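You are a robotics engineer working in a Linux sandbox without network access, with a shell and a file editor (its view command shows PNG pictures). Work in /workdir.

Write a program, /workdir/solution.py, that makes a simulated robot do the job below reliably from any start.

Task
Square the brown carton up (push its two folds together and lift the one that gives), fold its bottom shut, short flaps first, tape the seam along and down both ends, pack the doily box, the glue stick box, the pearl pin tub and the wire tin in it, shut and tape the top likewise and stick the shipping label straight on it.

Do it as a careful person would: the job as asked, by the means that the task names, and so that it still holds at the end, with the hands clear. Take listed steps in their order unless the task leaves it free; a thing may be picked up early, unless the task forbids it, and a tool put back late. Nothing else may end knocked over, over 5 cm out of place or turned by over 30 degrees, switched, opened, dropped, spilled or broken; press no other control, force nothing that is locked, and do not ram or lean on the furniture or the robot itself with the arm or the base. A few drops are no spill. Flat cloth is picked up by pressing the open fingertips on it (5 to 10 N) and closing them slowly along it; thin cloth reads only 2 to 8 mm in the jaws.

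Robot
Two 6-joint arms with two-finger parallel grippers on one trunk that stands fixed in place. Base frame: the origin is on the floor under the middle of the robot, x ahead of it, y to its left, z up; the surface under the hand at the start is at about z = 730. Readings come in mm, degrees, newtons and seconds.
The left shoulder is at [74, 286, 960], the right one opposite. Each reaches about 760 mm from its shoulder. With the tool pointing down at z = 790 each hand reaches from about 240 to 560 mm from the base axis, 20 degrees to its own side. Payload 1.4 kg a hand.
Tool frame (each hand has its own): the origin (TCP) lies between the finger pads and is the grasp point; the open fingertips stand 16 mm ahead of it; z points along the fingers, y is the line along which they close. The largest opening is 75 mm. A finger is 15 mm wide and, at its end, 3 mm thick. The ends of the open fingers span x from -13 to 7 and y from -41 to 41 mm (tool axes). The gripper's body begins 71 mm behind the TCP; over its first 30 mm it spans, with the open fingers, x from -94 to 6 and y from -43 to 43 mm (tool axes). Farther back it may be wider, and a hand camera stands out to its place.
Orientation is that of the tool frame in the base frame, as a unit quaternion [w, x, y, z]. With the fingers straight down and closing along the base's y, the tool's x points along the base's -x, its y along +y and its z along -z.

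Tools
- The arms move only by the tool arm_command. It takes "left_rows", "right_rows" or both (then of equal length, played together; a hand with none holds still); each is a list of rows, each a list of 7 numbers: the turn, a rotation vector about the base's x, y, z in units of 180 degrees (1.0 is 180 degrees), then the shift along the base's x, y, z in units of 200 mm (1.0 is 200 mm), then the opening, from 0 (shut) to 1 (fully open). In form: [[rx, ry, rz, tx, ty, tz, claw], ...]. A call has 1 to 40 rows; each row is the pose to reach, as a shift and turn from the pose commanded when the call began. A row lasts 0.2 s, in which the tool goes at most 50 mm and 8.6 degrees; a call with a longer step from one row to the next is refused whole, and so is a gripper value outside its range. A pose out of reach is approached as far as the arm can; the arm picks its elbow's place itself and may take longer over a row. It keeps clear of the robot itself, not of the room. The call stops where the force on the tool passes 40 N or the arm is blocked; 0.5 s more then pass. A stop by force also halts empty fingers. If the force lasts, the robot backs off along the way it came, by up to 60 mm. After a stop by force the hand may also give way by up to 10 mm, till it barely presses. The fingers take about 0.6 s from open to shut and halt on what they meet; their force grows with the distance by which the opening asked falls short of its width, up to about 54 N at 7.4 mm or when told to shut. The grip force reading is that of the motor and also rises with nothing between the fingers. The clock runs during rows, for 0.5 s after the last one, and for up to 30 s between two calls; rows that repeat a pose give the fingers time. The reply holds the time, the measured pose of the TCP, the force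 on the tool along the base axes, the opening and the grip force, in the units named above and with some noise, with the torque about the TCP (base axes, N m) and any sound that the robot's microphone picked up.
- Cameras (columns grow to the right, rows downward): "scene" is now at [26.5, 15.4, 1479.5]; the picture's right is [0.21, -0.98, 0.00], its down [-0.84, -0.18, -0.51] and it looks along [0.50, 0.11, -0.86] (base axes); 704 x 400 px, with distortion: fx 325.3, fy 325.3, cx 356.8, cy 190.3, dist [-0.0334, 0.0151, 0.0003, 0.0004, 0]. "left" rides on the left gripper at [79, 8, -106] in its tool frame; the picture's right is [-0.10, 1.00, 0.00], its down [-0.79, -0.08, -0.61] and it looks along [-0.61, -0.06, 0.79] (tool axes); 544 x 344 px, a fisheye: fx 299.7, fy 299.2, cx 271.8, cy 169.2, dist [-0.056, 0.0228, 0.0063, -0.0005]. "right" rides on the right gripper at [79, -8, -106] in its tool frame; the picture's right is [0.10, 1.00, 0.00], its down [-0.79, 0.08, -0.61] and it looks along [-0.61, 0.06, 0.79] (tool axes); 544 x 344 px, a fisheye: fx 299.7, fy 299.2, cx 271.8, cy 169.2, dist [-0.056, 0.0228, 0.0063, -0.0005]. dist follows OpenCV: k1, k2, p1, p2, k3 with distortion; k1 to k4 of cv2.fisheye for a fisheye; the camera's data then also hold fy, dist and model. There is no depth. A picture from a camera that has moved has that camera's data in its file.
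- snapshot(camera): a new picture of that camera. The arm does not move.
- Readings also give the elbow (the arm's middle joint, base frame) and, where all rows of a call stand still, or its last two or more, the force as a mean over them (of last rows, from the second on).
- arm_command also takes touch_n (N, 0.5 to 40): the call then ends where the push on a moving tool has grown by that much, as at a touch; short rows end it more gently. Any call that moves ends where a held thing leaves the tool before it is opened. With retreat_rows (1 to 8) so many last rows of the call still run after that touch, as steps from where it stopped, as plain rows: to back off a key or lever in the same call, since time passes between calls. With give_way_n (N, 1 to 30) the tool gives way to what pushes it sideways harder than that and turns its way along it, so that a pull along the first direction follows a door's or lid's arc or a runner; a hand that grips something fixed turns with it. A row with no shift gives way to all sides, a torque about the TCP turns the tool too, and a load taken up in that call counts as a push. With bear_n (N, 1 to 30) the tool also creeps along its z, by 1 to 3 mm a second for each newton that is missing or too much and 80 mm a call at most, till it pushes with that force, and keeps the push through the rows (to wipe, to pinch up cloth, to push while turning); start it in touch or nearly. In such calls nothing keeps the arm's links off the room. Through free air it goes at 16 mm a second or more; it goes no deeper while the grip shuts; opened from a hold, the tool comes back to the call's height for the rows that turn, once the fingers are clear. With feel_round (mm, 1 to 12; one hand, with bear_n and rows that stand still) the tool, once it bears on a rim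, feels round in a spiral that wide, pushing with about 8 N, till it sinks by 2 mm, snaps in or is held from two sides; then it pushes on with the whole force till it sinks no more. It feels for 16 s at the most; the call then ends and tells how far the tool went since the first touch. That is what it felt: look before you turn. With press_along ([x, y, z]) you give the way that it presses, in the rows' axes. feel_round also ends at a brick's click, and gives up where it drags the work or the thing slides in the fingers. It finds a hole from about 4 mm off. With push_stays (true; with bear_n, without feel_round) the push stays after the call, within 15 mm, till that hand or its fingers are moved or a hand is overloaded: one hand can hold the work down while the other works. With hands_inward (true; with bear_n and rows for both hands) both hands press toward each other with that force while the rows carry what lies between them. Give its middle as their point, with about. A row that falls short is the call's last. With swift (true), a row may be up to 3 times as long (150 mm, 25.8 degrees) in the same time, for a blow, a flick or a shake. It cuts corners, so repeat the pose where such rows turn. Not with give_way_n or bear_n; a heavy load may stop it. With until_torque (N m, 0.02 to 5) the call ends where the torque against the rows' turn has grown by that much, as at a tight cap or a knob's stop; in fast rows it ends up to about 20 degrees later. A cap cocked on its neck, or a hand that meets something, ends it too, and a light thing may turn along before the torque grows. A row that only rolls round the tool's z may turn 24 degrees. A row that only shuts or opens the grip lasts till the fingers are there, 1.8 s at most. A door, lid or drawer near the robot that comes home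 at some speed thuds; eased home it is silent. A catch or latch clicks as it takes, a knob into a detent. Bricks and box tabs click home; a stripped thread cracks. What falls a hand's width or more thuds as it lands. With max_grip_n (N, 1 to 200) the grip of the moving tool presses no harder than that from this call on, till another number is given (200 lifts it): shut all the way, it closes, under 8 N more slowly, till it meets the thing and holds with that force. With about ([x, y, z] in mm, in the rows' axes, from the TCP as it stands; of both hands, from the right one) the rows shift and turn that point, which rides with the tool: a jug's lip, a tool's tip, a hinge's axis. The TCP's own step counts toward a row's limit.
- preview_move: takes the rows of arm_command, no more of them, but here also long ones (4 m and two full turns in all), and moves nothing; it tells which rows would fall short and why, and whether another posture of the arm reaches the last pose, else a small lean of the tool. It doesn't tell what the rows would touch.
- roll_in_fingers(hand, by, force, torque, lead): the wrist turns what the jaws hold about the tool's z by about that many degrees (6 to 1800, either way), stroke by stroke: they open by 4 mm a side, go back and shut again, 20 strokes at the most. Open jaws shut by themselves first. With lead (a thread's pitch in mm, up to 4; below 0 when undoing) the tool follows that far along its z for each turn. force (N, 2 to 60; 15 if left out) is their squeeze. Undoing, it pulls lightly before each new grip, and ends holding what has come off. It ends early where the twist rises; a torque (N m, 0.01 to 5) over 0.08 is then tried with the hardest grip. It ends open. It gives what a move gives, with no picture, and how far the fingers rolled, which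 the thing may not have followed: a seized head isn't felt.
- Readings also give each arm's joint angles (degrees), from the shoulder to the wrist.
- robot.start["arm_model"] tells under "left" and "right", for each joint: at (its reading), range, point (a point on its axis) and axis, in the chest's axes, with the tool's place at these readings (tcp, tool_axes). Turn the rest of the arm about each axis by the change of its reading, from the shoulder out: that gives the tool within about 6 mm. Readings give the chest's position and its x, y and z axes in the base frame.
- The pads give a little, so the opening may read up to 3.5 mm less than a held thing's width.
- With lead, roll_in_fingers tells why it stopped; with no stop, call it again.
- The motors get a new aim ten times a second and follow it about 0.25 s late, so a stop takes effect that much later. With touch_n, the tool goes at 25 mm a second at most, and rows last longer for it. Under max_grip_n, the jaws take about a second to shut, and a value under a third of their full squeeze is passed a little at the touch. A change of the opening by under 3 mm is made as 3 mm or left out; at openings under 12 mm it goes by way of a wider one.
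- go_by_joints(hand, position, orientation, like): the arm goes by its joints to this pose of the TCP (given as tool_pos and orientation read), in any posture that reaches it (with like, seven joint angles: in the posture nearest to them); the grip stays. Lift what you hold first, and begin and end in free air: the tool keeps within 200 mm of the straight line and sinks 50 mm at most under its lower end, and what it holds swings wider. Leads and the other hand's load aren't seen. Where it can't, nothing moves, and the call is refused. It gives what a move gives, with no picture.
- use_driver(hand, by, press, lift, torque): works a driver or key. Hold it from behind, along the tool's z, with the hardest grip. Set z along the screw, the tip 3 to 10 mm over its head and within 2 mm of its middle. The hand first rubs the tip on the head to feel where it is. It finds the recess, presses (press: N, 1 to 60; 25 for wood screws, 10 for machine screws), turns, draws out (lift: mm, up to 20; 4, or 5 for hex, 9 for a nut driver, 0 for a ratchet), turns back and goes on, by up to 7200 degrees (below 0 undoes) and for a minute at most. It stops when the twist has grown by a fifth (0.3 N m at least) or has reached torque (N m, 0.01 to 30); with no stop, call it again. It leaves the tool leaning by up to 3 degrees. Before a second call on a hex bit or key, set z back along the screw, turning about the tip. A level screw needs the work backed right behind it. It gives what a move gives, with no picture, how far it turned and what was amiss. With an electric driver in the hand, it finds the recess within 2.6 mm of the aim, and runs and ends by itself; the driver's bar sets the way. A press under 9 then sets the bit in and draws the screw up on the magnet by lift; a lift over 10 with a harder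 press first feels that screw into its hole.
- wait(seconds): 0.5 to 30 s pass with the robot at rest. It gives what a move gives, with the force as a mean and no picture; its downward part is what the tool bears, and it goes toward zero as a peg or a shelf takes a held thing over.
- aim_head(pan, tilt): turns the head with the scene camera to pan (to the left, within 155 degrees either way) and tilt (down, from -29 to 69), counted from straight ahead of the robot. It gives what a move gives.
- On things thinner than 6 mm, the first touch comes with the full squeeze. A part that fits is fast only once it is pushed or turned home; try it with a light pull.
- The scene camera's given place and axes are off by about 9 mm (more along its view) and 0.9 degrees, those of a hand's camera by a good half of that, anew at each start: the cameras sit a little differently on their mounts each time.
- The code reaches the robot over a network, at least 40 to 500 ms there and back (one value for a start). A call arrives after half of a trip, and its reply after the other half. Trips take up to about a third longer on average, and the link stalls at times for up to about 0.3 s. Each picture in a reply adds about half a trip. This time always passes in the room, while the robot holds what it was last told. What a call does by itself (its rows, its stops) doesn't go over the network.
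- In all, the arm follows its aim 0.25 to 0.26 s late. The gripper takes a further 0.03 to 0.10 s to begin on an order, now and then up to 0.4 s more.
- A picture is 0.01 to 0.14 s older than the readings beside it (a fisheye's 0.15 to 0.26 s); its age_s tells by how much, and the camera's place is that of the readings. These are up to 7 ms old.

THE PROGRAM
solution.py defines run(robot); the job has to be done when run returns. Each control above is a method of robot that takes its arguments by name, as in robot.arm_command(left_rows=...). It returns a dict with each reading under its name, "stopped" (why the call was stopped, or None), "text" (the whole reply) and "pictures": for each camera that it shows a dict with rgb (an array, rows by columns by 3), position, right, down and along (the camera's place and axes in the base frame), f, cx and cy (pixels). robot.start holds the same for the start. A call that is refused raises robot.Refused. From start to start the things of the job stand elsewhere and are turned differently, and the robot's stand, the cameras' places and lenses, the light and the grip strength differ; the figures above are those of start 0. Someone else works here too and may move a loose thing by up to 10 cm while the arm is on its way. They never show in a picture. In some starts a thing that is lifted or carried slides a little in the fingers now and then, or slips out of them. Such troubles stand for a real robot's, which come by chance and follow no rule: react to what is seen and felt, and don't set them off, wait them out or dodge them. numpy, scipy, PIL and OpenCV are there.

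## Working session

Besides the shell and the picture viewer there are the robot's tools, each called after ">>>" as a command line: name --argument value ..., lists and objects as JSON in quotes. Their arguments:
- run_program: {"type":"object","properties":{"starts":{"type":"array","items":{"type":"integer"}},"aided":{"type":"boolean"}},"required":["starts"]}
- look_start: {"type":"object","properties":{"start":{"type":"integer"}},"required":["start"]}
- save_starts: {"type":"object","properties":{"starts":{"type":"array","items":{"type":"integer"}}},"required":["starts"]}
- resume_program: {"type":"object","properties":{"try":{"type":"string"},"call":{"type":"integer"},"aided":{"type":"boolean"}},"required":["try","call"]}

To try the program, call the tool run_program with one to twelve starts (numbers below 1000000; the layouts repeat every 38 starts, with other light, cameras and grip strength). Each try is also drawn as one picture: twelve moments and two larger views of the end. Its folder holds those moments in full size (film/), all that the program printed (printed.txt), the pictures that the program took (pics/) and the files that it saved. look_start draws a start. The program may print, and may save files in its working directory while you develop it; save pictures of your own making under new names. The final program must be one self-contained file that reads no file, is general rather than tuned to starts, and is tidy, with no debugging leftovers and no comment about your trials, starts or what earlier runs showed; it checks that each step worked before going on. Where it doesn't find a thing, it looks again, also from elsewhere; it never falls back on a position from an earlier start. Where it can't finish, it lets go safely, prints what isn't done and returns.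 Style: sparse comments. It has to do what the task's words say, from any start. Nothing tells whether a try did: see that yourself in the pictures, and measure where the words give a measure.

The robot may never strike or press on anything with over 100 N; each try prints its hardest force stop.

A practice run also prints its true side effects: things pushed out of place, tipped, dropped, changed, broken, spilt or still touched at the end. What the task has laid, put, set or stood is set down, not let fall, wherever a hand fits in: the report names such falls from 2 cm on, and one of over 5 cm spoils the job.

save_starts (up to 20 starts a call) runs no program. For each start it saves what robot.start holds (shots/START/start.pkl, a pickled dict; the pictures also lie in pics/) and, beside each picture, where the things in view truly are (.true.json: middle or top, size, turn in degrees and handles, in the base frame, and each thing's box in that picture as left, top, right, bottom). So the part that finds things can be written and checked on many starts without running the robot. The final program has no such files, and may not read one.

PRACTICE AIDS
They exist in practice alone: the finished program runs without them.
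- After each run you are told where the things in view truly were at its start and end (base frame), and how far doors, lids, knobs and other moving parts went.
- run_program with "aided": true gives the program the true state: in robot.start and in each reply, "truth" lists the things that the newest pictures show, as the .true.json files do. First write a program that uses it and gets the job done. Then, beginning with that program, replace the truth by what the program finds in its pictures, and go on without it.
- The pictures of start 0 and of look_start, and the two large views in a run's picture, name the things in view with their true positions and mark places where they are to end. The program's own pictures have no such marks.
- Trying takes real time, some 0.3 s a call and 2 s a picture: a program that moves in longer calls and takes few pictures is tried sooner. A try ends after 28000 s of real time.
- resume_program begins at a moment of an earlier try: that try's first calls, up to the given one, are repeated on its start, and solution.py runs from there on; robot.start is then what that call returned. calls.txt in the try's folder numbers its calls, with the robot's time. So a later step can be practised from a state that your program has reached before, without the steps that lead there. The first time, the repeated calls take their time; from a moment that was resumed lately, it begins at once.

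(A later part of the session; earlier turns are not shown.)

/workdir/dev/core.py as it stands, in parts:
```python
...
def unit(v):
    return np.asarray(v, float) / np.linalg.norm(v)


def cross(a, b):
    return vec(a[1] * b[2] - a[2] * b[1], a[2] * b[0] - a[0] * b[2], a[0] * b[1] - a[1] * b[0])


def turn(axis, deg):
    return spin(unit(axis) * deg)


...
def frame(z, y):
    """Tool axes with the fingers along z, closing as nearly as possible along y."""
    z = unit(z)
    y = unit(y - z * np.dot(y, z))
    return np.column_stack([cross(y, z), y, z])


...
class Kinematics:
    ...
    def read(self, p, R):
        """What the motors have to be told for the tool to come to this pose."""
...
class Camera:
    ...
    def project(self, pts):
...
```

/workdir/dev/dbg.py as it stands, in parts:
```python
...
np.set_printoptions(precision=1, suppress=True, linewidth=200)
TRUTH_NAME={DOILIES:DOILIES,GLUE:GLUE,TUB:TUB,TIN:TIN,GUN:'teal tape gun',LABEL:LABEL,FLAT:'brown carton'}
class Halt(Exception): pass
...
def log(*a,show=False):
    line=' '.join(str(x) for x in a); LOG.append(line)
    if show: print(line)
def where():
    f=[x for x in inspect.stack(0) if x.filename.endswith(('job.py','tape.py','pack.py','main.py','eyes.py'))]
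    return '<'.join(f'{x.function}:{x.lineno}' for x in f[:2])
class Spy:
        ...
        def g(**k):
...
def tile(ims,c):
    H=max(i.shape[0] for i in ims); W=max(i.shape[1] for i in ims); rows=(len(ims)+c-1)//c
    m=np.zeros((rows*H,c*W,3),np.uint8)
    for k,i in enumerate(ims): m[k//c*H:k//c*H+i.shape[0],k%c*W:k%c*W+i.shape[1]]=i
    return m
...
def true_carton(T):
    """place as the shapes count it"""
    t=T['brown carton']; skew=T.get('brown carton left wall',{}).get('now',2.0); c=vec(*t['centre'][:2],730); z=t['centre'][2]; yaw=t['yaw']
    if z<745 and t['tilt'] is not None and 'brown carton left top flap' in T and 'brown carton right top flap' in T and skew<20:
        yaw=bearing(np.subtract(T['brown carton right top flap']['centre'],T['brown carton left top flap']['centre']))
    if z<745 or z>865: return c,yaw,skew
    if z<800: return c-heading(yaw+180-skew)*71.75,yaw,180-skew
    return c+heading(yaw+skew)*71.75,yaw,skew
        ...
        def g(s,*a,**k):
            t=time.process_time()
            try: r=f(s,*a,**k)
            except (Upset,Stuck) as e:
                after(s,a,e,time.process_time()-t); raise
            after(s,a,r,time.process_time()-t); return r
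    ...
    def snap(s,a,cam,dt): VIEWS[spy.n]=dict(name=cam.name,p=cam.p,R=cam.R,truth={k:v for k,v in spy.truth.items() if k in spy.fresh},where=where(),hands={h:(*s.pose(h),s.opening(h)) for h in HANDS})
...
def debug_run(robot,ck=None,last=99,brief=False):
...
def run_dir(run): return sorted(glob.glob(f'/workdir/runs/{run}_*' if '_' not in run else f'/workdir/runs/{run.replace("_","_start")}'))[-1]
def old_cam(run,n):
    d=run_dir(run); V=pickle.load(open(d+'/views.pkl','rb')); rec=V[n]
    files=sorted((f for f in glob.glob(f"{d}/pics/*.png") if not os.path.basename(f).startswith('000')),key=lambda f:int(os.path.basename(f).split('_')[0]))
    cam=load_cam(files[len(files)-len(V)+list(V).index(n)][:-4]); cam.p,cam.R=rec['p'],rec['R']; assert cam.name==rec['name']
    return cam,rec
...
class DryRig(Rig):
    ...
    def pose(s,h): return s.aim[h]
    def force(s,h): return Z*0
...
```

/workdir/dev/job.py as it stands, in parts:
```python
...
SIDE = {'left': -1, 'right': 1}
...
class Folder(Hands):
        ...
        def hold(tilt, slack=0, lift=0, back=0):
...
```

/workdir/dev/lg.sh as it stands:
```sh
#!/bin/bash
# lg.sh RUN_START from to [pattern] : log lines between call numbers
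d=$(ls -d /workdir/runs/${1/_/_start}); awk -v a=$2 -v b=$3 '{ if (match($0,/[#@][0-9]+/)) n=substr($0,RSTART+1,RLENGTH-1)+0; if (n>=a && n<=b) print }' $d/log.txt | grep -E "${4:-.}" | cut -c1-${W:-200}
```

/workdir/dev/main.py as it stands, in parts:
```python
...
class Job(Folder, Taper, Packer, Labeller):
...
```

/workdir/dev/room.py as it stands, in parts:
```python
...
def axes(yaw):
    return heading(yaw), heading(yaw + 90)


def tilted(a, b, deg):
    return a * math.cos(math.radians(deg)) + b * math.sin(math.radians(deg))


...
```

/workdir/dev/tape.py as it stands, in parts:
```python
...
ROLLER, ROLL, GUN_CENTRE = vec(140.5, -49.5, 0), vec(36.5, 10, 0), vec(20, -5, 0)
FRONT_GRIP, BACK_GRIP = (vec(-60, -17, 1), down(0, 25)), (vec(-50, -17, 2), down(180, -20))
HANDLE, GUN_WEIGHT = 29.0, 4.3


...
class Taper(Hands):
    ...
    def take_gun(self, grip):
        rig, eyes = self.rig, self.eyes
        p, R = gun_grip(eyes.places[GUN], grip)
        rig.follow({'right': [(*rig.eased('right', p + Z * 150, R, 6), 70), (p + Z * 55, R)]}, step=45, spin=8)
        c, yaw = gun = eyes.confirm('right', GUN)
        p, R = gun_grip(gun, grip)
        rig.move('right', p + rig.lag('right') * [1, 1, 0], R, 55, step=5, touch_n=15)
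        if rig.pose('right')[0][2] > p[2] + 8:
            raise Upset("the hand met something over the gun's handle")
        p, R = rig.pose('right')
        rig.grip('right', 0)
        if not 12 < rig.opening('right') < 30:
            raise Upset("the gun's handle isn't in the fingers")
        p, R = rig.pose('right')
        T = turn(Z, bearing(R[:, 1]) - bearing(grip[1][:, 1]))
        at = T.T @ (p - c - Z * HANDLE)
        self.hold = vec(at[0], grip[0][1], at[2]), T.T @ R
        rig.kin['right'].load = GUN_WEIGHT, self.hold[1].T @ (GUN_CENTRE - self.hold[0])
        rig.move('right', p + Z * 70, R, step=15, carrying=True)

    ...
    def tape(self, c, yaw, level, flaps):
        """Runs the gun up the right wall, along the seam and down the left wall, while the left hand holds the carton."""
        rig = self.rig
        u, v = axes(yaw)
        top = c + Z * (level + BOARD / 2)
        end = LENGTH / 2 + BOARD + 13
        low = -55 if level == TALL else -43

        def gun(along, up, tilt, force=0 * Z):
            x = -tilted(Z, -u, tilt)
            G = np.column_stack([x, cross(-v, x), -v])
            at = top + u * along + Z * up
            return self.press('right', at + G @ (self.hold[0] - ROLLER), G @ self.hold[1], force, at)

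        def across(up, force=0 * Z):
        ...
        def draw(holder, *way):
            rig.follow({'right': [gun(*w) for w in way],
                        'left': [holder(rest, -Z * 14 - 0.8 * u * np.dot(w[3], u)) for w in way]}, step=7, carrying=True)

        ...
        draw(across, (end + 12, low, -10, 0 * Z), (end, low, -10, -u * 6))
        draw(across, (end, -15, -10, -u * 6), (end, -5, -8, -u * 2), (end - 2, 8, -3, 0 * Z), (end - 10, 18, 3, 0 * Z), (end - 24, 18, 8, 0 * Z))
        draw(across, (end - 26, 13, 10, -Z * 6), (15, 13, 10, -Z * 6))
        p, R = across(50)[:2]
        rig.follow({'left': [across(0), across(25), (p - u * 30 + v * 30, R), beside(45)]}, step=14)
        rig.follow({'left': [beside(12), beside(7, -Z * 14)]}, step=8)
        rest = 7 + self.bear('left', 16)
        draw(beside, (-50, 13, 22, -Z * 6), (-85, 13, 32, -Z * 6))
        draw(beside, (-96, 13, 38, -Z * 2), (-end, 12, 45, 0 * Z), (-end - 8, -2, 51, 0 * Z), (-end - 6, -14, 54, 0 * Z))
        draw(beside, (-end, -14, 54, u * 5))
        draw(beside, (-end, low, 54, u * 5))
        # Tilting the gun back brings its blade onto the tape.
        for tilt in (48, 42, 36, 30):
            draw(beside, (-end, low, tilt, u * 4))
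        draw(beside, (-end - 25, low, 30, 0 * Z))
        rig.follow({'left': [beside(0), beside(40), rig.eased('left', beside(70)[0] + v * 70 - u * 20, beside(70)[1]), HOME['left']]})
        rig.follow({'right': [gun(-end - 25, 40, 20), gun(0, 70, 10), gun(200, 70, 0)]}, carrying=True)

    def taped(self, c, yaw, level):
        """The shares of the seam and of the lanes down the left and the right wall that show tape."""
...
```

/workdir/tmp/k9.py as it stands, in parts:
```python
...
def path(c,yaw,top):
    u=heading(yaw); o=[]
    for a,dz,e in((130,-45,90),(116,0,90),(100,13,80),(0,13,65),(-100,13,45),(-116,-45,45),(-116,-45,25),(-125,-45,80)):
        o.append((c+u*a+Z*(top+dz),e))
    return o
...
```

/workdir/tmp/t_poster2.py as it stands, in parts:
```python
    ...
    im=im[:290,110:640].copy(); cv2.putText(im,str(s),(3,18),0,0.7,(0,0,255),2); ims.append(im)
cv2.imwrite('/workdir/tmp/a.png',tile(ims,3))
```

```bash
cd /workdir/dev; for r in 097_start0 097_start4 094_start2 097_start1; do echo "--- $r"; grep -E "HEARD|taped|^==|carton \[.*\[90. 90. 5" ../runs/$r/log.txt | cut -c1-150 | awk '/== 12|== 5 /{p=1} /== 13|== 6 /{p=0} p' | sed 's/draw:117<//' | tr '\n' ';' | cut -c1-2600; echo; done; ./lg.sh 097_4 425 460 'tape:1[234]'
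```

```text
--- 097_start0
== 5 taping the bottom call 185 t312 | c[359, -114, 846] y-46 t90 bbf=50 fbf=52 ftf=2 lbf=89 lw=87 rbf=90;  #204 HEARD rip tape:128;  #205 HEARD rip, rip, rip tape:129;  #209 HEARD rip, rip, rip tape:134;  #211 HEARD rip tape:136;  #212 HEARD rip tape:137;  #214 HEARD snap tape:140;  #230 taped:150<tape_seam:168  L [280.9  55.9 929.9] F[-0.5  0.   1.4] o75.0   ;  #231 view:36<taped:151 {'seconds': 0.5} L [280.8  56.  929.9] F[ 0.3 -0.7  1.2] o75.0 R [ 267.5 -435.1  997.4] F[ 0.1 -0.7  1.5] o54.9   ;  #233 home:74<taped:152  L [ 280.3  405.5 1006.8] F[-1.6 -1.5 -1.3] o75.0   ;  #234 taped:150<tape_seam:168  R [ 503.1 -217.7  924.8] F[ 0.3 -0.1  0.2] o73.8   ;  #235 view:36<taped:151 {'seconds': 0.5} L [ 280.1  405.9 1006.8] F[-1.1  0.3  0.3] o75.0 R [ 502.9 -217.2  924.7] F[ 0.8 -0.7  1.1] o73.8   ;  #237 home:74<taped:152  R [ 270.  -437.1  998.4] F[ 0.4 -1.9  1.6] o73.8   ;@237 taped [1.0, 1.0, 1.0] 0.3s;== 12 taping the top call 380 t714 | c[477, -10, 777] y-48 t90 bbf=90 btf=53 fbf=90 ftf=50 lbf=90 ltf=89 lw=87 rbf=90 rtf=90 | doily -25,-11,23 y2 t0 ;  #398 HEARD rip tape:127;  #399 HEARD rip tape:128;  #400 HEARD rip, rip tape:129;  #406 HEARD rip, rip, rip tape:134;  #408 HEARD rip tape:136;  #409 HEARD snap tape:137;  #414 HEARD rip tape:141;  #416 HEARD snap tape:143<tape_seam:164;  #427 taped:150<tape_seam:168  L [301.3  68.8 862. ] F[0.6 1.  0.8] o75.0   ;  #428 view:36<taped:151 {'seconds': 0.5} L [301.2  68.9 861.9] F[-1.  -0.5 -0.2] o75.0 R [ 267.3 -435.3  999.3] F[ 0.1 -0.7 -0.2] o54.9   ;  #430 home:74<taped:152  L [ 279.5  408.6 1007.3] F[-1.2 -0.6 -1. ] o75.0   ;  #431 taped:150<tape_seam:168  R [ 514.7 -210.4  862.3] F[-4.3 -0.4 -0.4] o74.7   ;  #432 view:36<taped:151 {'seconds': 0.5} L [ 279.5  408.8 1007.4] F[ 0.3 -0.1 -1.1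] o75.0 R [ 515.  -210.3  862.3] F[-2.2 -0.1  0.2] o74.7   ;  #434 home:74<taped:152  R [ 270.1 -436.4 1001. ] F[ 0.7 -0.4 -0.1] o74.7   ;@434 taped [1.0, 0.0, 1.0] 0.3s;  #464 HEARD rip tape:127;  #465 HEARD rip tape:128;  #466 HEARD rip, rip tape:129;  #467 HEARD rip tape:131<tape_seam:164;  #472 HEARD rip, rip, rip, rip tape:134;  #480 HEARD rip tape:141;  #482 HEARD snap tape:143<tape_seam:164;  #493 taped:150<tape_seam:168  L [308.9  57.  860.7] F[ 1.2 -0.8  1.2] o75.0   ;  #494 view:36<taped:151 {'seconds': 0.5} L [308.8  57.1 860.6] F[-0.7  0.3  0.3] o75.0 R [ 267.5 -436.7 1000.3] F[-0.2  0.1 -0.3] o54.9   ;  #496 home:74<taped:152  L [ 283.4  408.6 1005.9] F[-1.3 -1.3 -1.5] o75.0   ;  #497 taped:150<tape_seam:168  R [ 524.2 -222.4  861. ] F[0.3 0.5 1. ] o74.7   ;  #498 view:36<taped:151 {'seconds': 0.5} L [ 2

--- 097_start4
== 5 taping the bottom call 188 t378 | c[356, -108, 846] y-46 t90 bbf=51 fbf=53 lbf=89 lw=87 rbf=92;  #207 HEARD rip tape:128;  #208 HEARD rip, rip, rip tape:129;  #212 HEARD rip, rip, rip tape:134;  #214 HEARD rip tape:136;  #215 HEARD rip tape:137;  #217 HEARD snap tape:140;  #233 taped:150<tape_seam:168  L [276.1  60.6 933.5] F[-0.4 -0.6  0.9] o74.9   ;  #234 view:36<taped:151 {'seconds': 0.5} L [276.   60.7 933.5] F[-0.2 -1.4  0.5] o74.9 R [ 269.5 -438.5  997.3] F[-0.3 -0.3 -0.8] o54.8   ;  #236 home:74<taped:152  L [ 279.   407.1 1006.4] F[ 0.1  0.3 -0.2] o74.9   ;  #237 taped:150<tape_seam:168  R [ 500.4 -211.6  924.2] F[-4.2 -0.9 -0.4] o73.9   ;  #238 view:36<taped:151 {'seconds': 0.5} L [ 278.5  407.1 1006.1] F[-0.1 -0.2  0.4] o74.9 R [ 500.4 -211.6  924.2] F[-1.8  0.1 -0.7] o73.9   ;  #240 home:74<taped:152  R [ 269.3 -437.5  998.6] F[-0.6  0.6  0.6] o73.9   ;@240 taped [1.0, 1.0, 1.0] 0.3s;== 12 taping the top call 392 t851 | c[484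, -6, 777] y-46 t90 bbf=90 btf=53 fbf=90 ftf=50 lbf=90 ltf=89 lw=87 rbf=90 rtf=90 | doily -24,-18,23 y2 t0 |;  #410 HEARD rip tape:127;  #411 HEARD rip tape:128;  #412 HEARD rip, rip, rip tape:129;  #416 HEARD rip, rip, rip, rip tape:134;  #418 HEARD rip tape:136;  #419 HEARD rip tape:137;  #422 HEARD snap tape:140;  #437 taped:150<tape_seam:168  L [299.9  62.1 859.5] F[-0.5  0.4  0.9] o74.6   ;  #438 view:36<taped:151 {'seconds': 0.5} L [299.8  62.2 859.5] F[-0.4 -0.5  0.1] o74.6 R [ 269.6 -437.5 1000.4] F[0.  0.  1.2] o54.8   ;  #440 home:74<taped:152  L [ 281.2  408.1 1003.6] F[-1.3 -0.9 -0.9] o74.6   ;  #441 taped:150<tape_seam:168  R [ 528.  -208.8  857.5] F[-4.5 -1.1 -1. ] o74.9   ;  #442 view:36<taped:151 {'seconds': 0.5} L [ 281.1  408.4 1003.7] F[ 0.1  0.2 -0.7] o74.6 R [ 528.  -209.2  857.5] F[-0.4  0.4  0.3] o74.9   ;  #444 home:74<taped:152  R [ 269.  -438.2 1000. ] F[ 0.6 -0.6  0.6] o74.9   ;@444 taped [1.0, 1.0, 1.0] 0.3s;

--- 094_start2
== 5 taping the bottom call 190 t316 | c[368, -92, 846] y-44 t90 bbf=50 fbf=53 lbf=89 lw=87 rbf=92;@191 carton [422.6 -49.3] -44.3 skew 85.2 [90. 90. 54. 72.] agree 0.77 err [ 2.4 -6.5] -0.3 -2.0 | c[368, -92, 846] y-44 t90 bbf=50 fbf=53 lbf=89 lw=8;  #211 HEARD rip draw:109<tape:120;  #212 HEARD rip, rip, rip draw:109<tape:121;  #216 HEARD rip, rip, rip draw:109<tape:126;  #218 HEARD rip draw:109<tape:128;  #219 HEARD rip draw:109<tape:129;  #221 HEARD snap draw:109<tape:132;  #237 taped:144<tape_seam:167  L [291.2  96.1 924.1] F[-2.   2.1 -1.3] o74.9   ;  #238 view:35<taped:145 {'seconds': 0.5} L [291.1  96.1 924.2] F[-0.3  0.7 -0.7] o74.9 R [ 273.1 -440.2  999. ] F[ 0.  -0.7  0.4] o54.7   ;  #240 home:74<taped:146  L [271.7 403.6 998. ] F[-0.6 -0.3 -1.5] o74.9   ;  #241 taped:144<tape_seam:167  R [ 536.8 -198.2  929.6]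 F[-4.6 -0.4 -1.2] o74.9   ;  #242 view:35<taped:145 {'seconds': 0.5} L [271.8 403.7 998. ] F[-0.6 -0.3 -1. ] o74.9 R [ 536.6 -198.4  929.4] F[0.4 0.3 1.4] o74.9   ;  #244 home:74<taped:146  R [ 275.4 -441.9 1000.5] F[ 0.7 -0.1  0.8] o74.9   ;@244 taped [1.0, 1.0, 0.8] 0.2s;== 12 taping the top call 386 t703 | c[480, 4, 777] y-46 t90 bbf=90 btf=53 fbf=90 ftf=50 lbf=90 ltf=89 lw=87 rbf=90 rtf=89 | doily -21,-18,23 y2 t0 | ;@387 carton [434.2 -55.2] -46.1 skew 90.8 [90. 90. 58. 64.] agree 0.66 err [ 3.4 -7. ] -0.1 -2.0 | c[480, 4, 777] y-46 t90 bbf=90 btf=53 fbf=90 ftf=50;  #402 HEARD rip draw:109<tape:119;  #403 HEARD snap, rip draw:109<tape:120;  #404 HEARD rip, rip, rip draw:109<tape:121;  #410 HEARD rip, rip, rip, rip draw:109<tape:126;  #412 HEARD rip draw:109<tape:128;  #413 HEARD rip, snap, rip draw:109<tape:129;  #415 HEARD snap draw:109<tape:132;  #431 taped:144<tape_seam:167  L [306.4  96.5 855.8] F[-2.2  1.4  1. ] o74.7   ;  #432 view:35<taped:145 {'seconds': 0.5} L [306.4  96.5 855.7] F[-0.4  0.7  0.1] o74.7 R [ 274.5 -439.9  998.8] F[0.8 0.  0.9] o54.7   ;  #434 home:74<taped:146  L [271.9 403.1 996.6] F[1.1 0.9 0.5] o74.7   ;  #435 taped:144<tape_seam:167  R [ 551.8 -201.7  857.6] F[-4.2 -0.8 -0.7] o75.0   ;  #436 view:35<taped:145 {'seconds': 0.5} L [271.8 403.2 996.5] F[ 0.1 -0.3  0.8] o74.7 R [ 551.7 -201.3  857.7] F[-2.3 -0.3 -0.1] o75.0   ;  #438 home:74<taped:146  R [ 276.8 -436.7  999.7] F[-2.2  0.8 -1.1] o75.0   ;@438 taped [1.0, 1.0, 0.06] 0.3s;

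--- 097_start1
== 5 taping the bottom call 188 t327 | c[353, -100, 846] y-44 t90 bbf=50 fbf=53 lbf=89 lw=87 rbf=91;  #205 HEARD rip tape:128;  #206 HEARD rip, rip, rip tape:129;  #214 HEARD rip, rip, rip, rip tape:134;  #216 HEARD rip tape:136;  #217 HEARD rip tape:137;  #220 HEARD snap tape:140;  #235 taped:150<tape_seam:168  L [262.   69.4 930. ] F[ 0.1 -0.5  2.1] o75.0   ;  #236 view:36<taped:151 {'seconds': 0.5} L [262.3  69.7 929.7] F[ 0.8 -0.3  1.9] o75.0 R [ 267.9 -440.2  998.6] F[ 1.2 -0.5  0.3] o54.9   ;  #238 home:74<taped:152  L [ 273.1  410.7 1002.6] F[-1.4 -0.3 -1.9] o75.0   ;  #239 taped:150<tape_seam:168  R [ 497.3 -202.1  929. ] F[-2.3  0.1 -0.1] o73.8   ;  #240 view:36<taped:151 {'seconds': 0.5} L [ 272.9  410.5 1002.5] F[-0.7 -0.6 -0.1] o75.0 R [ 497.8 -202.1  929.5] F[-2.5 -0.7 -0.5] o73.8   ;  #242 home:74<taped:152  R [ 267.5 -437.7  999.2] F[ 0.5 -0.3 -0.1] o73.8   ;@242 taped [1.0, 1.0, 1.0] 0.3s;

  #425 tape:142<tape_seam:164  L [ 281.1  407.7 1003.7] F[2.  0.5 1.1] o0.0   
  #426 tape:143<tape_seam:164  R [ 595.7 -230.  1088.8] F[-4.3  0.6 -5.6] o21.8   
```

```bash
cd /workdir/dev; cat > ../tmp/t_g.py <<'E'
import sys; sys.path.insert(0,'/workdir/dev')
from dbg import *
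V=pickle.load(open(run_dir('097_0')+'/views.pkl','rb'))
ns=[n for n,r in V.items() if r['name']=='right' and 'confirm' in r['where']]
print([(n,V[n]['where']) for n in ns])
ims=[]
for n in ns:
    cam,rec=old_cam('097_0',n); t=rec['truth'].get('teal tape gun')
    if not t or np.linalg.norm(rec['hands']['right'][0][:2]-t['centre'][:2])>90: continue
    T=turn(Z,t['yaw']); c=vec(*t['centre'][:2],0)
    for z in (785,):
        xs=np.arange(-170,200,.5); ys=np.arange(100,-130,-.5)
        P=np.stack([*np.meshgrid(xs,ys),np.full((len(ys),len(xs)),z)],-1)@T.T+c
        px=cam.project(P).astype(np.float32); im=cv2.remap(np.ascontiguousarray(cam.rgb[...,::-1]),px[...,0],px[...,1],cv2.INTER_CUBIC)
        for x in range(-150,200,50): cv2.line(im,((x+170)*2,0),((x+170)*2,460),(0,0,255),1)
        for y in range(-100,100,50): cv2.line(im,(0,(100-y)*2),(740,(100-y)*2),(0,0,255),1)
        cv2.putText(im,str(n),(3,14),0,.5,(0,0,255)); ims.append(im)
cv2.imwrite('/workdir/tmp/a.png',tile(ims[:2]+ims[-1:],2)); print(t)
E
python3 ../tmp/t_g.py
```

```text
[(140, 'view:36<confirm:112'), (153, 'view:36<confirm:112'), (162, 'view:36<confirm:112'), (175, 'view:36<confirm:112'), (190, 'view:36<confirm:112'), (301, 'view:36<confirm:112'), (321, 'view:36<confirm:112'), (385, 'view:36<confirm:112'), (442, 'view:36<confirm:112'), (508, 'view:36<confirm:112'), (580, 'view:36<confirm:112')]
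{'name': 'teal tape gun', 'centre': [446.0, -490.0, 759.0], 'size': [307.0, 125.0, 58.0], 'yaw': 58.0, 'tilt': 0, 'foot_top_z': [730.0, 788.0], 'handles': [[412.0, -579.0, 759.0]]}
```

View /workdir/tmp/a.png

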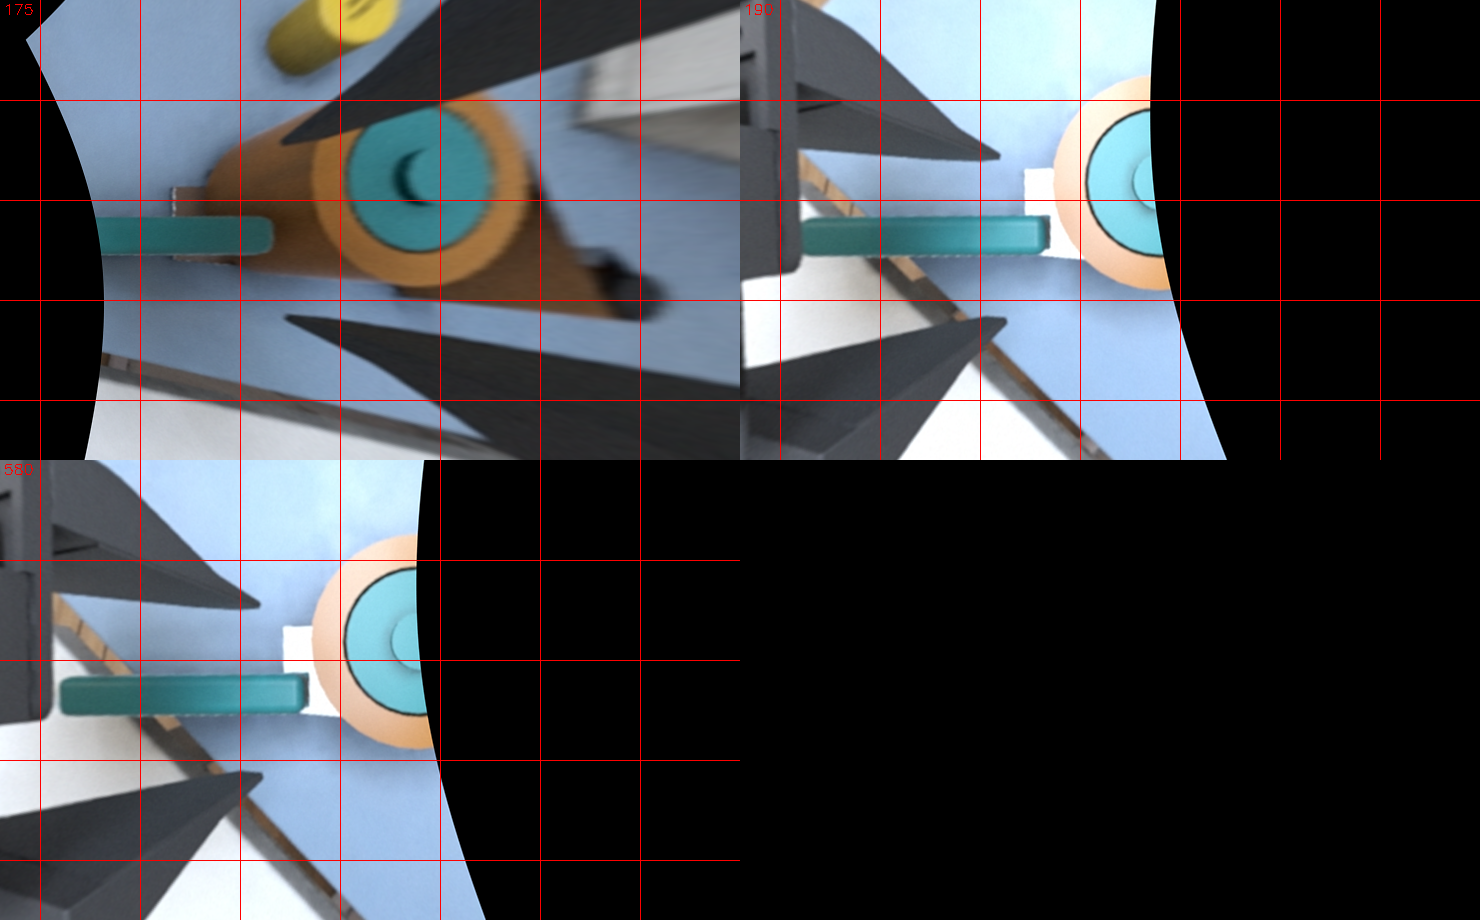

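```bash
cd /workdir/dev; cat > ../tmp/t_g.py <<'E'
import sys; sys.path.insert(0,'/workdir/dev')
from dbg import *
ims=[]
for run in ('097_0','097_4','097_1','097_5'):
  V=pickle.load(open(run_dir(run)+'/views.pkl','rb'))
  for n,r in V.items():
    t=r['truth'].get('teal tape gun')
    if not t or r['name']!='right': continue
    cam,rec=old_cam(run,n)
    T=turn(Z,t['yaw']); c=vec(*t['centre'][:2],0)
    q=cam.project(c+T@vec(130,-35,760))
    d=np.linalg.norm(cam.p-(c+T@vec(130,-35,760)))
    if not (20<q[0]<520 and 20<q[1]<325) or d>330: continue
    steep=(cam.p[2]-760)/d
    z=782
    xs=np.arange(40,190,.4); ys=np.arange(50,-100,-.4)
    P=np.stack([*np.meshgrid(xs,ys),np.full((len(ys),len(xs)),z)],-1)@T.T+c
    px=cam.project(P).astype(np.float32); im=cv2.remap(np.ascontiguousarray(cam.rgb[...,::-1]),px[...,0],px[...,1],cv2.INTER_CUBIC)
    im=(255*(im/255.)**.6).astype(np.uint8)
    for x in range(50,200,50): cv2.line(im,(int((x-40)*2.5),0),(int((x-40)*2.5),460),(0,0,255),1)
    for y in range(-100,100,50): cv2.line(im,(0,int((50-y)*2.5)),(740,int((50-y)*2.5)),(0,0,255),1)
    cv2.putText(im,f'{run}:{n} {d:.0f} {steep:.2f}',(3,14),0,.5,(0,0,255)); ims.append((-steep,len(ims),im))
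cv2.imwrite('/workdir/tmp/a.png',tile([i[2] for i in sorted(ims)[:8]],4))
E
python3 ../tmp/t_g.py
```

```text
(no output)
```

View /workdir/tmp/a.png

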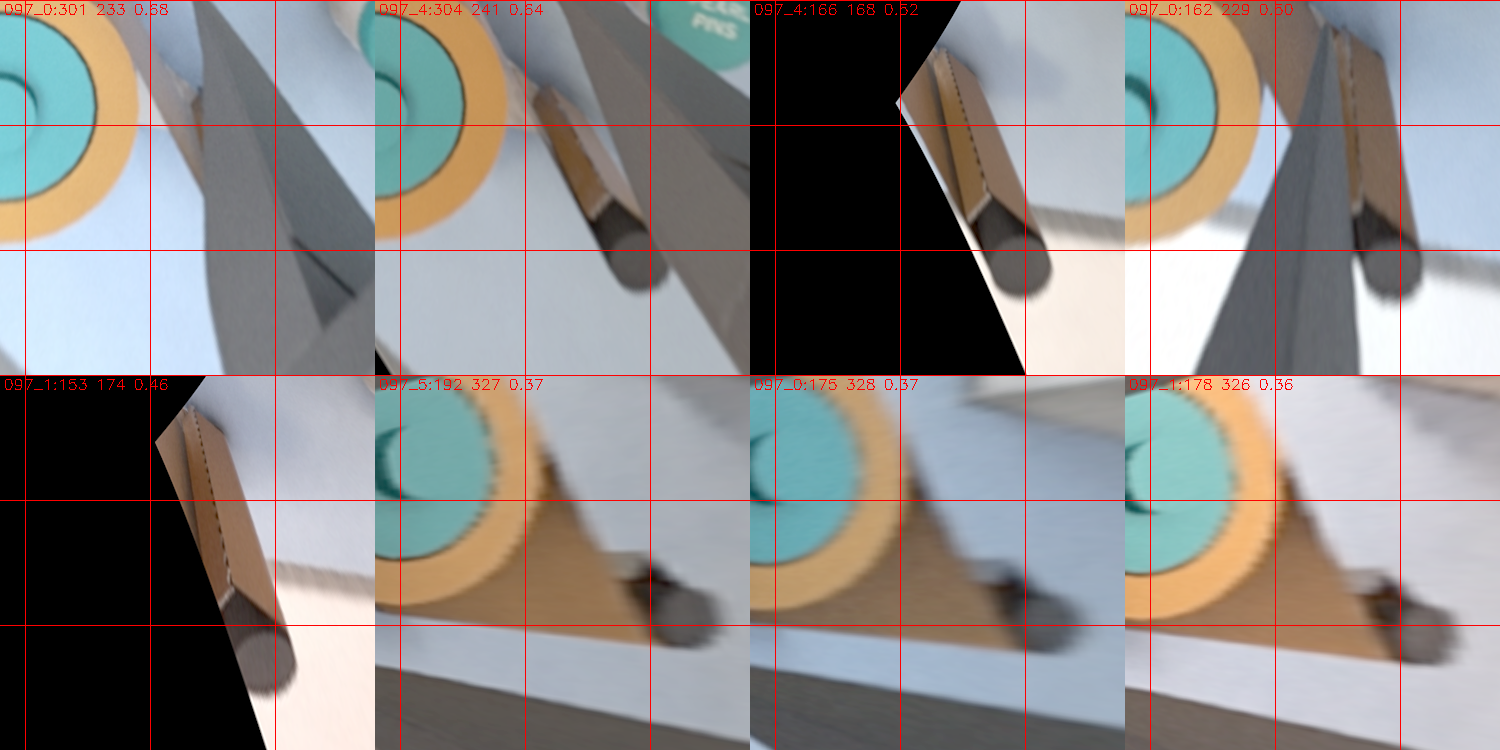

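```bash
cd /workdir/dev; cat >> dbg.py <<'E'

def spy_gun(pictures=True):
    """After each stroke with the gun: its true pose in the carton's frame."""
    follow=getattr(Rig.follow,'plain',Rig.follow)
    def f(s,paths,*a,**k):
        r=follow(s,paths,*a,**k); spy=s.robot; w=where()
        if w.startswith(('draw','tape:')) and 'right' in paths and spy.job.hold:
            cam=s.snap('scene'); T=spy.truth; g=T['teal tape gun']; c,yaw,_=true_carton(T); u,v=axes(yaw)
            top=c+Z*((TALL if T['brown carton']['centre'][2]>820 else LOW)+BOARD/2)
            d=vec(*g['handles'][0])-g['centre']; t=math.degrees(math.atan2(-d@u,d[2]))+math.degrees(math.atan2(17,94))*-1
            x=-tilted(Z,-u,t); y=cross(-v,x); at=g['centre']+x*ROLLER[0]+y*ROLLER[1]-top
            p,R=s.pose('right'); G=R@spy.job.hold[1].T; est=p+G@(ROLLER-spy.job.hold[0])-top
            log(f'  g#{spy.n} {w} true {vec(at@u,at@v,at[2])} tilt {t:.0f} side {math.degrees(math.asin(unit(d)@v)):.0f} | est {vec(est@u,est@v,est[2])} tilt {math.degrees(math.atan2(G[:,0]@u,-G[2,0])):.0f} | F{s.force("right")@np.column_stack([u,v,Z])} {s.heard}',show=True); s.heard=''
        return r
    f.plain=follow; Rig.follow=f
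E
cat > ../solution.py <<'E'
import sys; sys.path.insert(0,'/workdir/dev')
from dbg import *
def run(robot):
    spy_gun()
    Job.attempt=lambda s,step,*a: step(*a)
    debug_run(robot,'097_0/12',last=12)
E
```

```text
(no output)
```

>>> resume_program --try "097_start0" --call 380 --aided true

```text
start 0: the program ran to its end; ended at 840 s after 69 calls; force stops 0; side effects: none; picture: runs/098_start0/film.png
truly, at the start (base frame, mm): brown carton middle [324.0, -78.0, 732.0], turned -70.0 degrees; doily box middle [226.0, 128.0, 746.0], turned -132.0 degrees; brown carton inside top [286.0, -91.0, 803.0], turned -70.0 degrees; glue stick box middle [236.0, 282.0, 741.0], turned 23.0 degrees; pearl pin tub middle [581.0, -277.0, 747.0], turned -10.0 degrees; wire tin middle [639.0, -344.0, 743.0], turned -171.0 degrees; shipping label middle [521.0, 232.0, 805.0], turned -92.0 degrees; brown carton left wall middle [313.0, -49.0, 738.0], turned to 2.0 degrees (shut 90.0, open 0.0); brown carton left bottom flap middle [241.0, -75.0, 738.0], turned to 0.0 degrees (shut 90.0, open 0.0); brown carton left top flap middle [386.0, -23.0, 738.0], turned to 0.0 degrees (shut 90.0, open 0.0); brown carton front bottom flap middle [247.0, -105.0, 732.0], turned to 0.0 degrees (shut 90.0, open 0.0); brown carton front top flap middle [400.0, -50.0, 732.0], turned to 0.0 degrees (shut 90.0, open 0.0); teal tape gun middle [451.0, -472.0, 759.0], turned 24.0 degrees; brown carton back bottom flap middle [294.0, -237.0, 741.0], turned to 0.0 degrees (shut 90.0, open 0.0); brown carton back wall middle [371.0, -209.0, 741.0], turned to 178.0 degrees (shut 90.0, open 0.0); brown carton back top flap middle [447.0, -182.0, 741.0], turned to 0.0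 degrees (shut 90.0, open 0.0)
truly, at the end (base frame, mm): brown carton middle [478.0, -10.0, 777.0], turned -48.0 degrees; shipping label middle [521.0, 232.0, 805.0], turned -92.0 degrees; doily ruffle middle [214.0, 504.0, 769.0], turned 31.0 degrees; ribbon bow middle [320.0, 524.0, 762.0], turned 101.0 degrees; doily ruffle middle [132.0, 488.0, 769.0], turned -16.0 degrees; doily ruffle middle [280.0, 604.0, 769.0], turned -63.0 degrees; doily ruffle middle [198.0, 588.0, 769.0], turned -110.0 degrees; pick board middle [206.0, 546.0, 743.0], turned -79.0 degrees; teal tape gun middle [444.0, -489.0, 759.0], turned 58.0 degrees; label feeder middle [547.0, 231.0, 767.0], turned -92.0 degrees; brown carton back wall middle [376.0, -111.0, 777.0], turned to 92.7 degrees (shut 90.0, open 0.0); brown carton back top flap middle [402.0, -87.0, 823.0], turned to 90.1 degrees (shut 90.0, open 0.0); brown carton right top flap middle [470.0, -111.0, 819.0], turned to 90.0 degrees (shut 90.0, open 0.0); brown carton right wall middle [495.0, -136.0, 777.0], turned to 87.3 degrees (shut 90.0, open 0.0)
truly, parts that move: brown carton left wall turns from 90 (shut) to 0 (open) degrees: 2 at the start, 2 to 135 on the way, 87.3 at the end; brown carton left bottom flap turns from 90 (shut) to 0 (open) degrees: 0 at the start, -5.4 to 97.2 on the way, 89.7 at the end; brown carton left top flap turns from 90 (shut) to 0 (open) degrees: 0 at the start, -5.6 to 95 on the way, 90 at the end; brown carton front bottom flap turns from 90 (shut) to 0 (open) degrees: 0 at the start, 0 to 90.3 on the way, 90 at the end; brown carton front top flap turns from 90 (shut) to 0 (open) degrees: 0 at the start, -1.3 to 90.3 on the way, 90.3 at the end; brown carton back bottom flap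 turns from 90 (shut) to 0 (open) degrees: 0 at the start, -1.3 to 90.3 on the way, 90 at the end; brown carton back wall turns from 90 (shut) to 0 (open) degrees: 178 at the start, 45 to 178 on the way, 92.7 at the end; brown carton back top flap turns from 90 (shut) to 0 (open) degrees: 0 at the start, -1.5 to 90.3 on the way, 90.1 at the end
== 12 taping the top call 380 t0 | c[477, -10, 777] y-48 t90 bbf=90 btf=53 fbf=90 ftf=50 lbf=90 ltf=89 lw=87 rbf=90 rtf=90 | doily -25,-11,23 y2 t0 | glue -17,46,18 y4 t0 | pearl -1,-7,56 y81 t0 | wire -63,-11,52 y55 t0
  g#390 tape:120<tape_seam:164 true [ 199.  -274.2  152.2] tilt -100 side -64 | est [ 335.9 -121.3   78.4] tilt -91 | F[-1.8 -0.3 -5.4] 
  g#399 tape:126<tape_seam:164 true [148.8   1.4 -32.9] tilt -10 side -1 | est [144.6   3.7 -38.1] tilt -10 | F[ 1.3 -0.9 -1.8] 
  g#401 draw:117<tape:127 true [115.9   1.7 -30.9] tilt -9 side -2 | est [101.7   3.2 -34.8] tilt -12 | F[ 5.5 -0.9 -6.2] rip
  g#403 draw:117<tape:128 true [94.  -0.4 26.1] tilt 9 side -1 | est [86.2  0.7 20.4] tilt 8 | F[ 0.4  2.1 -3.8] rip
  g#405 draw:117<tape:129 true [23.7 -3.  12.9] tilt 12 side 1 | est [14.7 -8.   5.5] tilt 10 | F[-0.1 -1.6  0.8] rip, rip, rip
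  g#412 draw:117<tape:134 true [-80.9  -4.3  13.8] tilt 33 side 1 | est [-87.9  -7.8   7.1] tilt 32 | F[ 1.9 -0.5 -1.7] rip, rip, rip
  g#414 draw:117<tape:135 true [-118.    -0.5   -2. ] tilt 55 side -1 | est [-123.3    0.4   -7.2] tilt 54 | F[ 0.3 -0.1 -3.6] 
  g#416 draw:117<tape:136 true [-110.3   -3.1    5.5] tilt 57 side -1 | est [-109.2   -0.8    2.4] tilt 57 | F[-6.9 -2.  -0.7] rip
  g#418 draw:117<tape:137 true [-111.1    0.8    5.6] tilt 60 side -2 | est [-107.9    9.2    0.5] tilt 59 | F[-14.7  -1.7  10.1] 
  g#420 draw:117<tape:140 true [-116.2   -1.9  -25.5] tilt 49 side -1 | est [-114.2    5.3  -25.3] tilt 50 | F[-5.3 -1.1 -3.8] rip
  g#422 draw:117<tape:140 true [-116.8   -2.5  -32. ] tilt 43 side -1 | est [-113.6    1.6  -34. ] tilt 43 | F[-7.3  1.7 -4.6] 
  g#424 draw:117<tape:140 true [-116.6   -1.1  -31. ] tilt 38 side -1 | est [-115.5    2.   -34.6] tilt 37 | F[-8.3  1.  -5. ] snap
  g#426 draw:117<tape:140 true [-119.    -1.1  -30.3] tilt 31 side -2 | est [-117.3    2.7  -34.5] tilt 31 | F[-9.   1.1 -2.8] 
  g#428 draw:117<tape:141 true [-138.5   -2.   -32.8] tilt 30 side -1 | est [-140.9   -0.1  -37.1] tilt 30 | F[ 0.5 -2.2 -4.5] 
  g#431 tape:143<tape_seam:164 true [198.8   1.3  80.9] tilt 0 side -1 | est [194.6   4.5  74.9] tilt -0 | F[-2.9 -1.9 -6.1] 
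@449 taped [1.0, 1.0, 1.0] 0.3s
== 13 putting the tape gun back call 449 t840 | c[478, -10, 777] y-48 t90 bbf=90 btf=90 fbf=90 ftf=90 lbf=90 ltf=90 lw=87 rbf=90 rtf=90 | doily -26,-12,23 y2 t0 | glue -17,45,18 y4 t0 | pearl -1,-9,56 y81 t0 | wire -63,-11,52 y55 t0
```

```bash
cd /workdir/dev; cat > walls.py <<'E'
"""walls.py RUN ... : the end walls as the taped() pictures show them"""
from dbg import *
ims=[]
for run in sys.argv[1:]:
  V=pickle.load(open(run_dir(run)+'/views.pkl','rb'))
  last=None
  for n,r in V.items():
    if 'brown carton' in r['truth'] and r['name']=='scene': last=r['truth']
    if 'taped' not in r['where'] or r['name']=='scene': continue
    cam,rec=old_cam(run,n); c,yaw,_=true_carton(last); u,v=axes(yaw); level=TALL if last['brown carton']['centre'][2]>820 else LOW
    s=SIDE[r['name']]
    a,b=np.meshgrid(np.arange(-90,90,.7),np.arange(25,-110,-.7))
    P=c+u*s*(LENGTH/2+BOARD)+v*a[...,None]*s+Z*(level+BOARD/2+b[...,None])
    px=cam.project(P).astype(np.float32); im=cv2.remap(np.ascontiguousarray(cam.rgb[...,::-1]),px[...,0],px[...,1],cv2.INTER_CUBIC)
    im=np.clip(im*(150/np.median(im[60:140,60:200].max(2))),0,255).astype(np.uint8)
    for d in range(0,100,10): y=int((25+d)/.7); cv2.line(im,(60,y),(70 if d%50 else 80,y),(0,0,255),1)
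    cv2.putText(im,f'{run}:{n} {r["name"]} {"top" if level==LOW else "bottom"}',(3,14),0,.45,(0,0,255)); ims.append(im)
cv2.imwrite('/workdir/tmp/a.png',tile(ims,6 if len(ims)>4 else 4))
E
python3 walls.py 098 097_4 097_1 094
```

```text
(no output)
```

View /workdir/tmp/a.png

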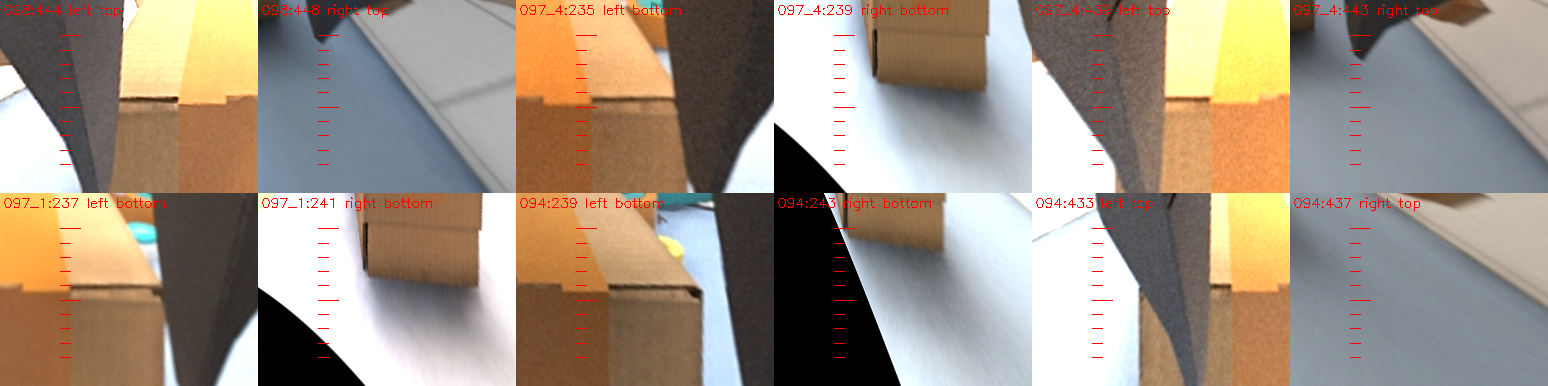

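```bash
cd /workdir/dev; sed -i "s/last=r\['truth'\]/last={'brown carton left wall':{'now':88},**r['truth']}/" walls.py; python3 walls.py 098 097_4 097_1 094
```

```text
(no output)
```

View /workdir/tmp/a.png

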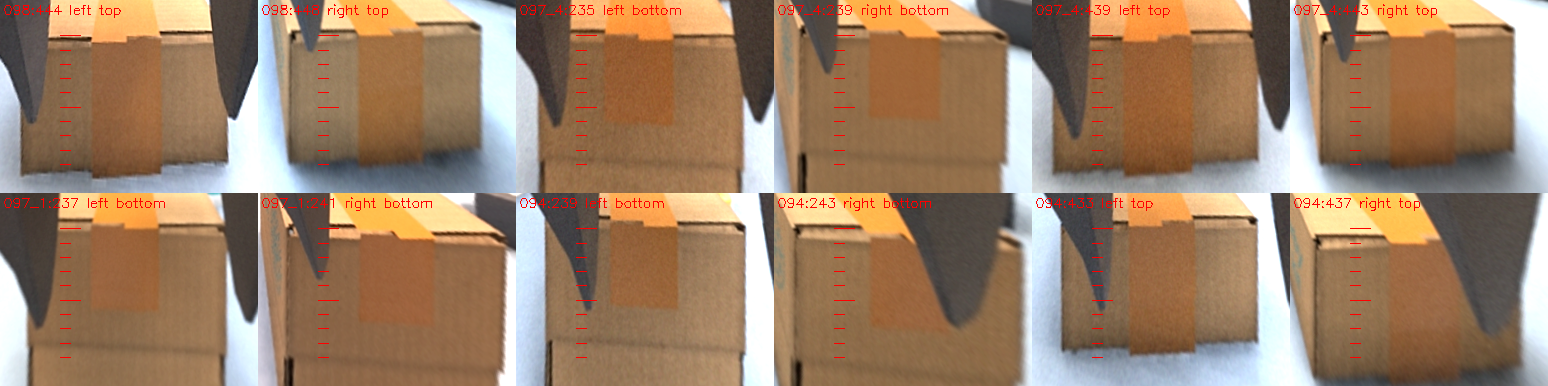

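```bash
cd /workdir/dev; python3 - <<'E'
s=open('tape.py').read()
s=s.replace("""        draw(beside, (-96, 13, 38, -Z * 2), (-end, 12, 45, 0 * Z), (-end - 8, -2, 51, 0 * Z), (-end - 6, -14, 54, 0 * Z))
        draw(beside, (-end, -14, 54, u * 5))
        draw(beside, (-end, low, 54, u * 5))
""","""        p, R = rig.pose('right')
        low += (sunk := np.clip((p + R @ self.hold[1].T @ (ROLLER - self.hold[0]) - top)[2] - 11, -8, 8))
        draw(beside, (-96, 13, 38, -Z * 2), (-end, 12, 45, 0 * Z), (-end - 8, -2, 51, 0 * Z), (-end - 6, sunk - 21, 55, 0 * Z))
        draw(beside, (-end, sunk - 21, 55, u * 5))
        draw(beside, (-end, low, 55, u * 5))
""")
s=s.replace("low = -55 if level == TALL else -43","low = LEG[0]")
s=s.replace("HANDLE, GUN_WEIGHT = 29.0, 4.3","HANDLE, GUN_WEIGHT = 29.0, 4.3\nLEG = [-46]")
open('tape.py','w').write(s)
E
cat > ../solution.py <<'E'
import sys; sys.path.insert(0,'/workdir/dev')
from dbg import *
def run(robot):
    spy_gun(); LEG[0]=-30
    Job.attempt=lambda s,step,*a: step(*a)
    debug_run(robot,'097_0/5',last=5)
E
```

```text
(no output)
```

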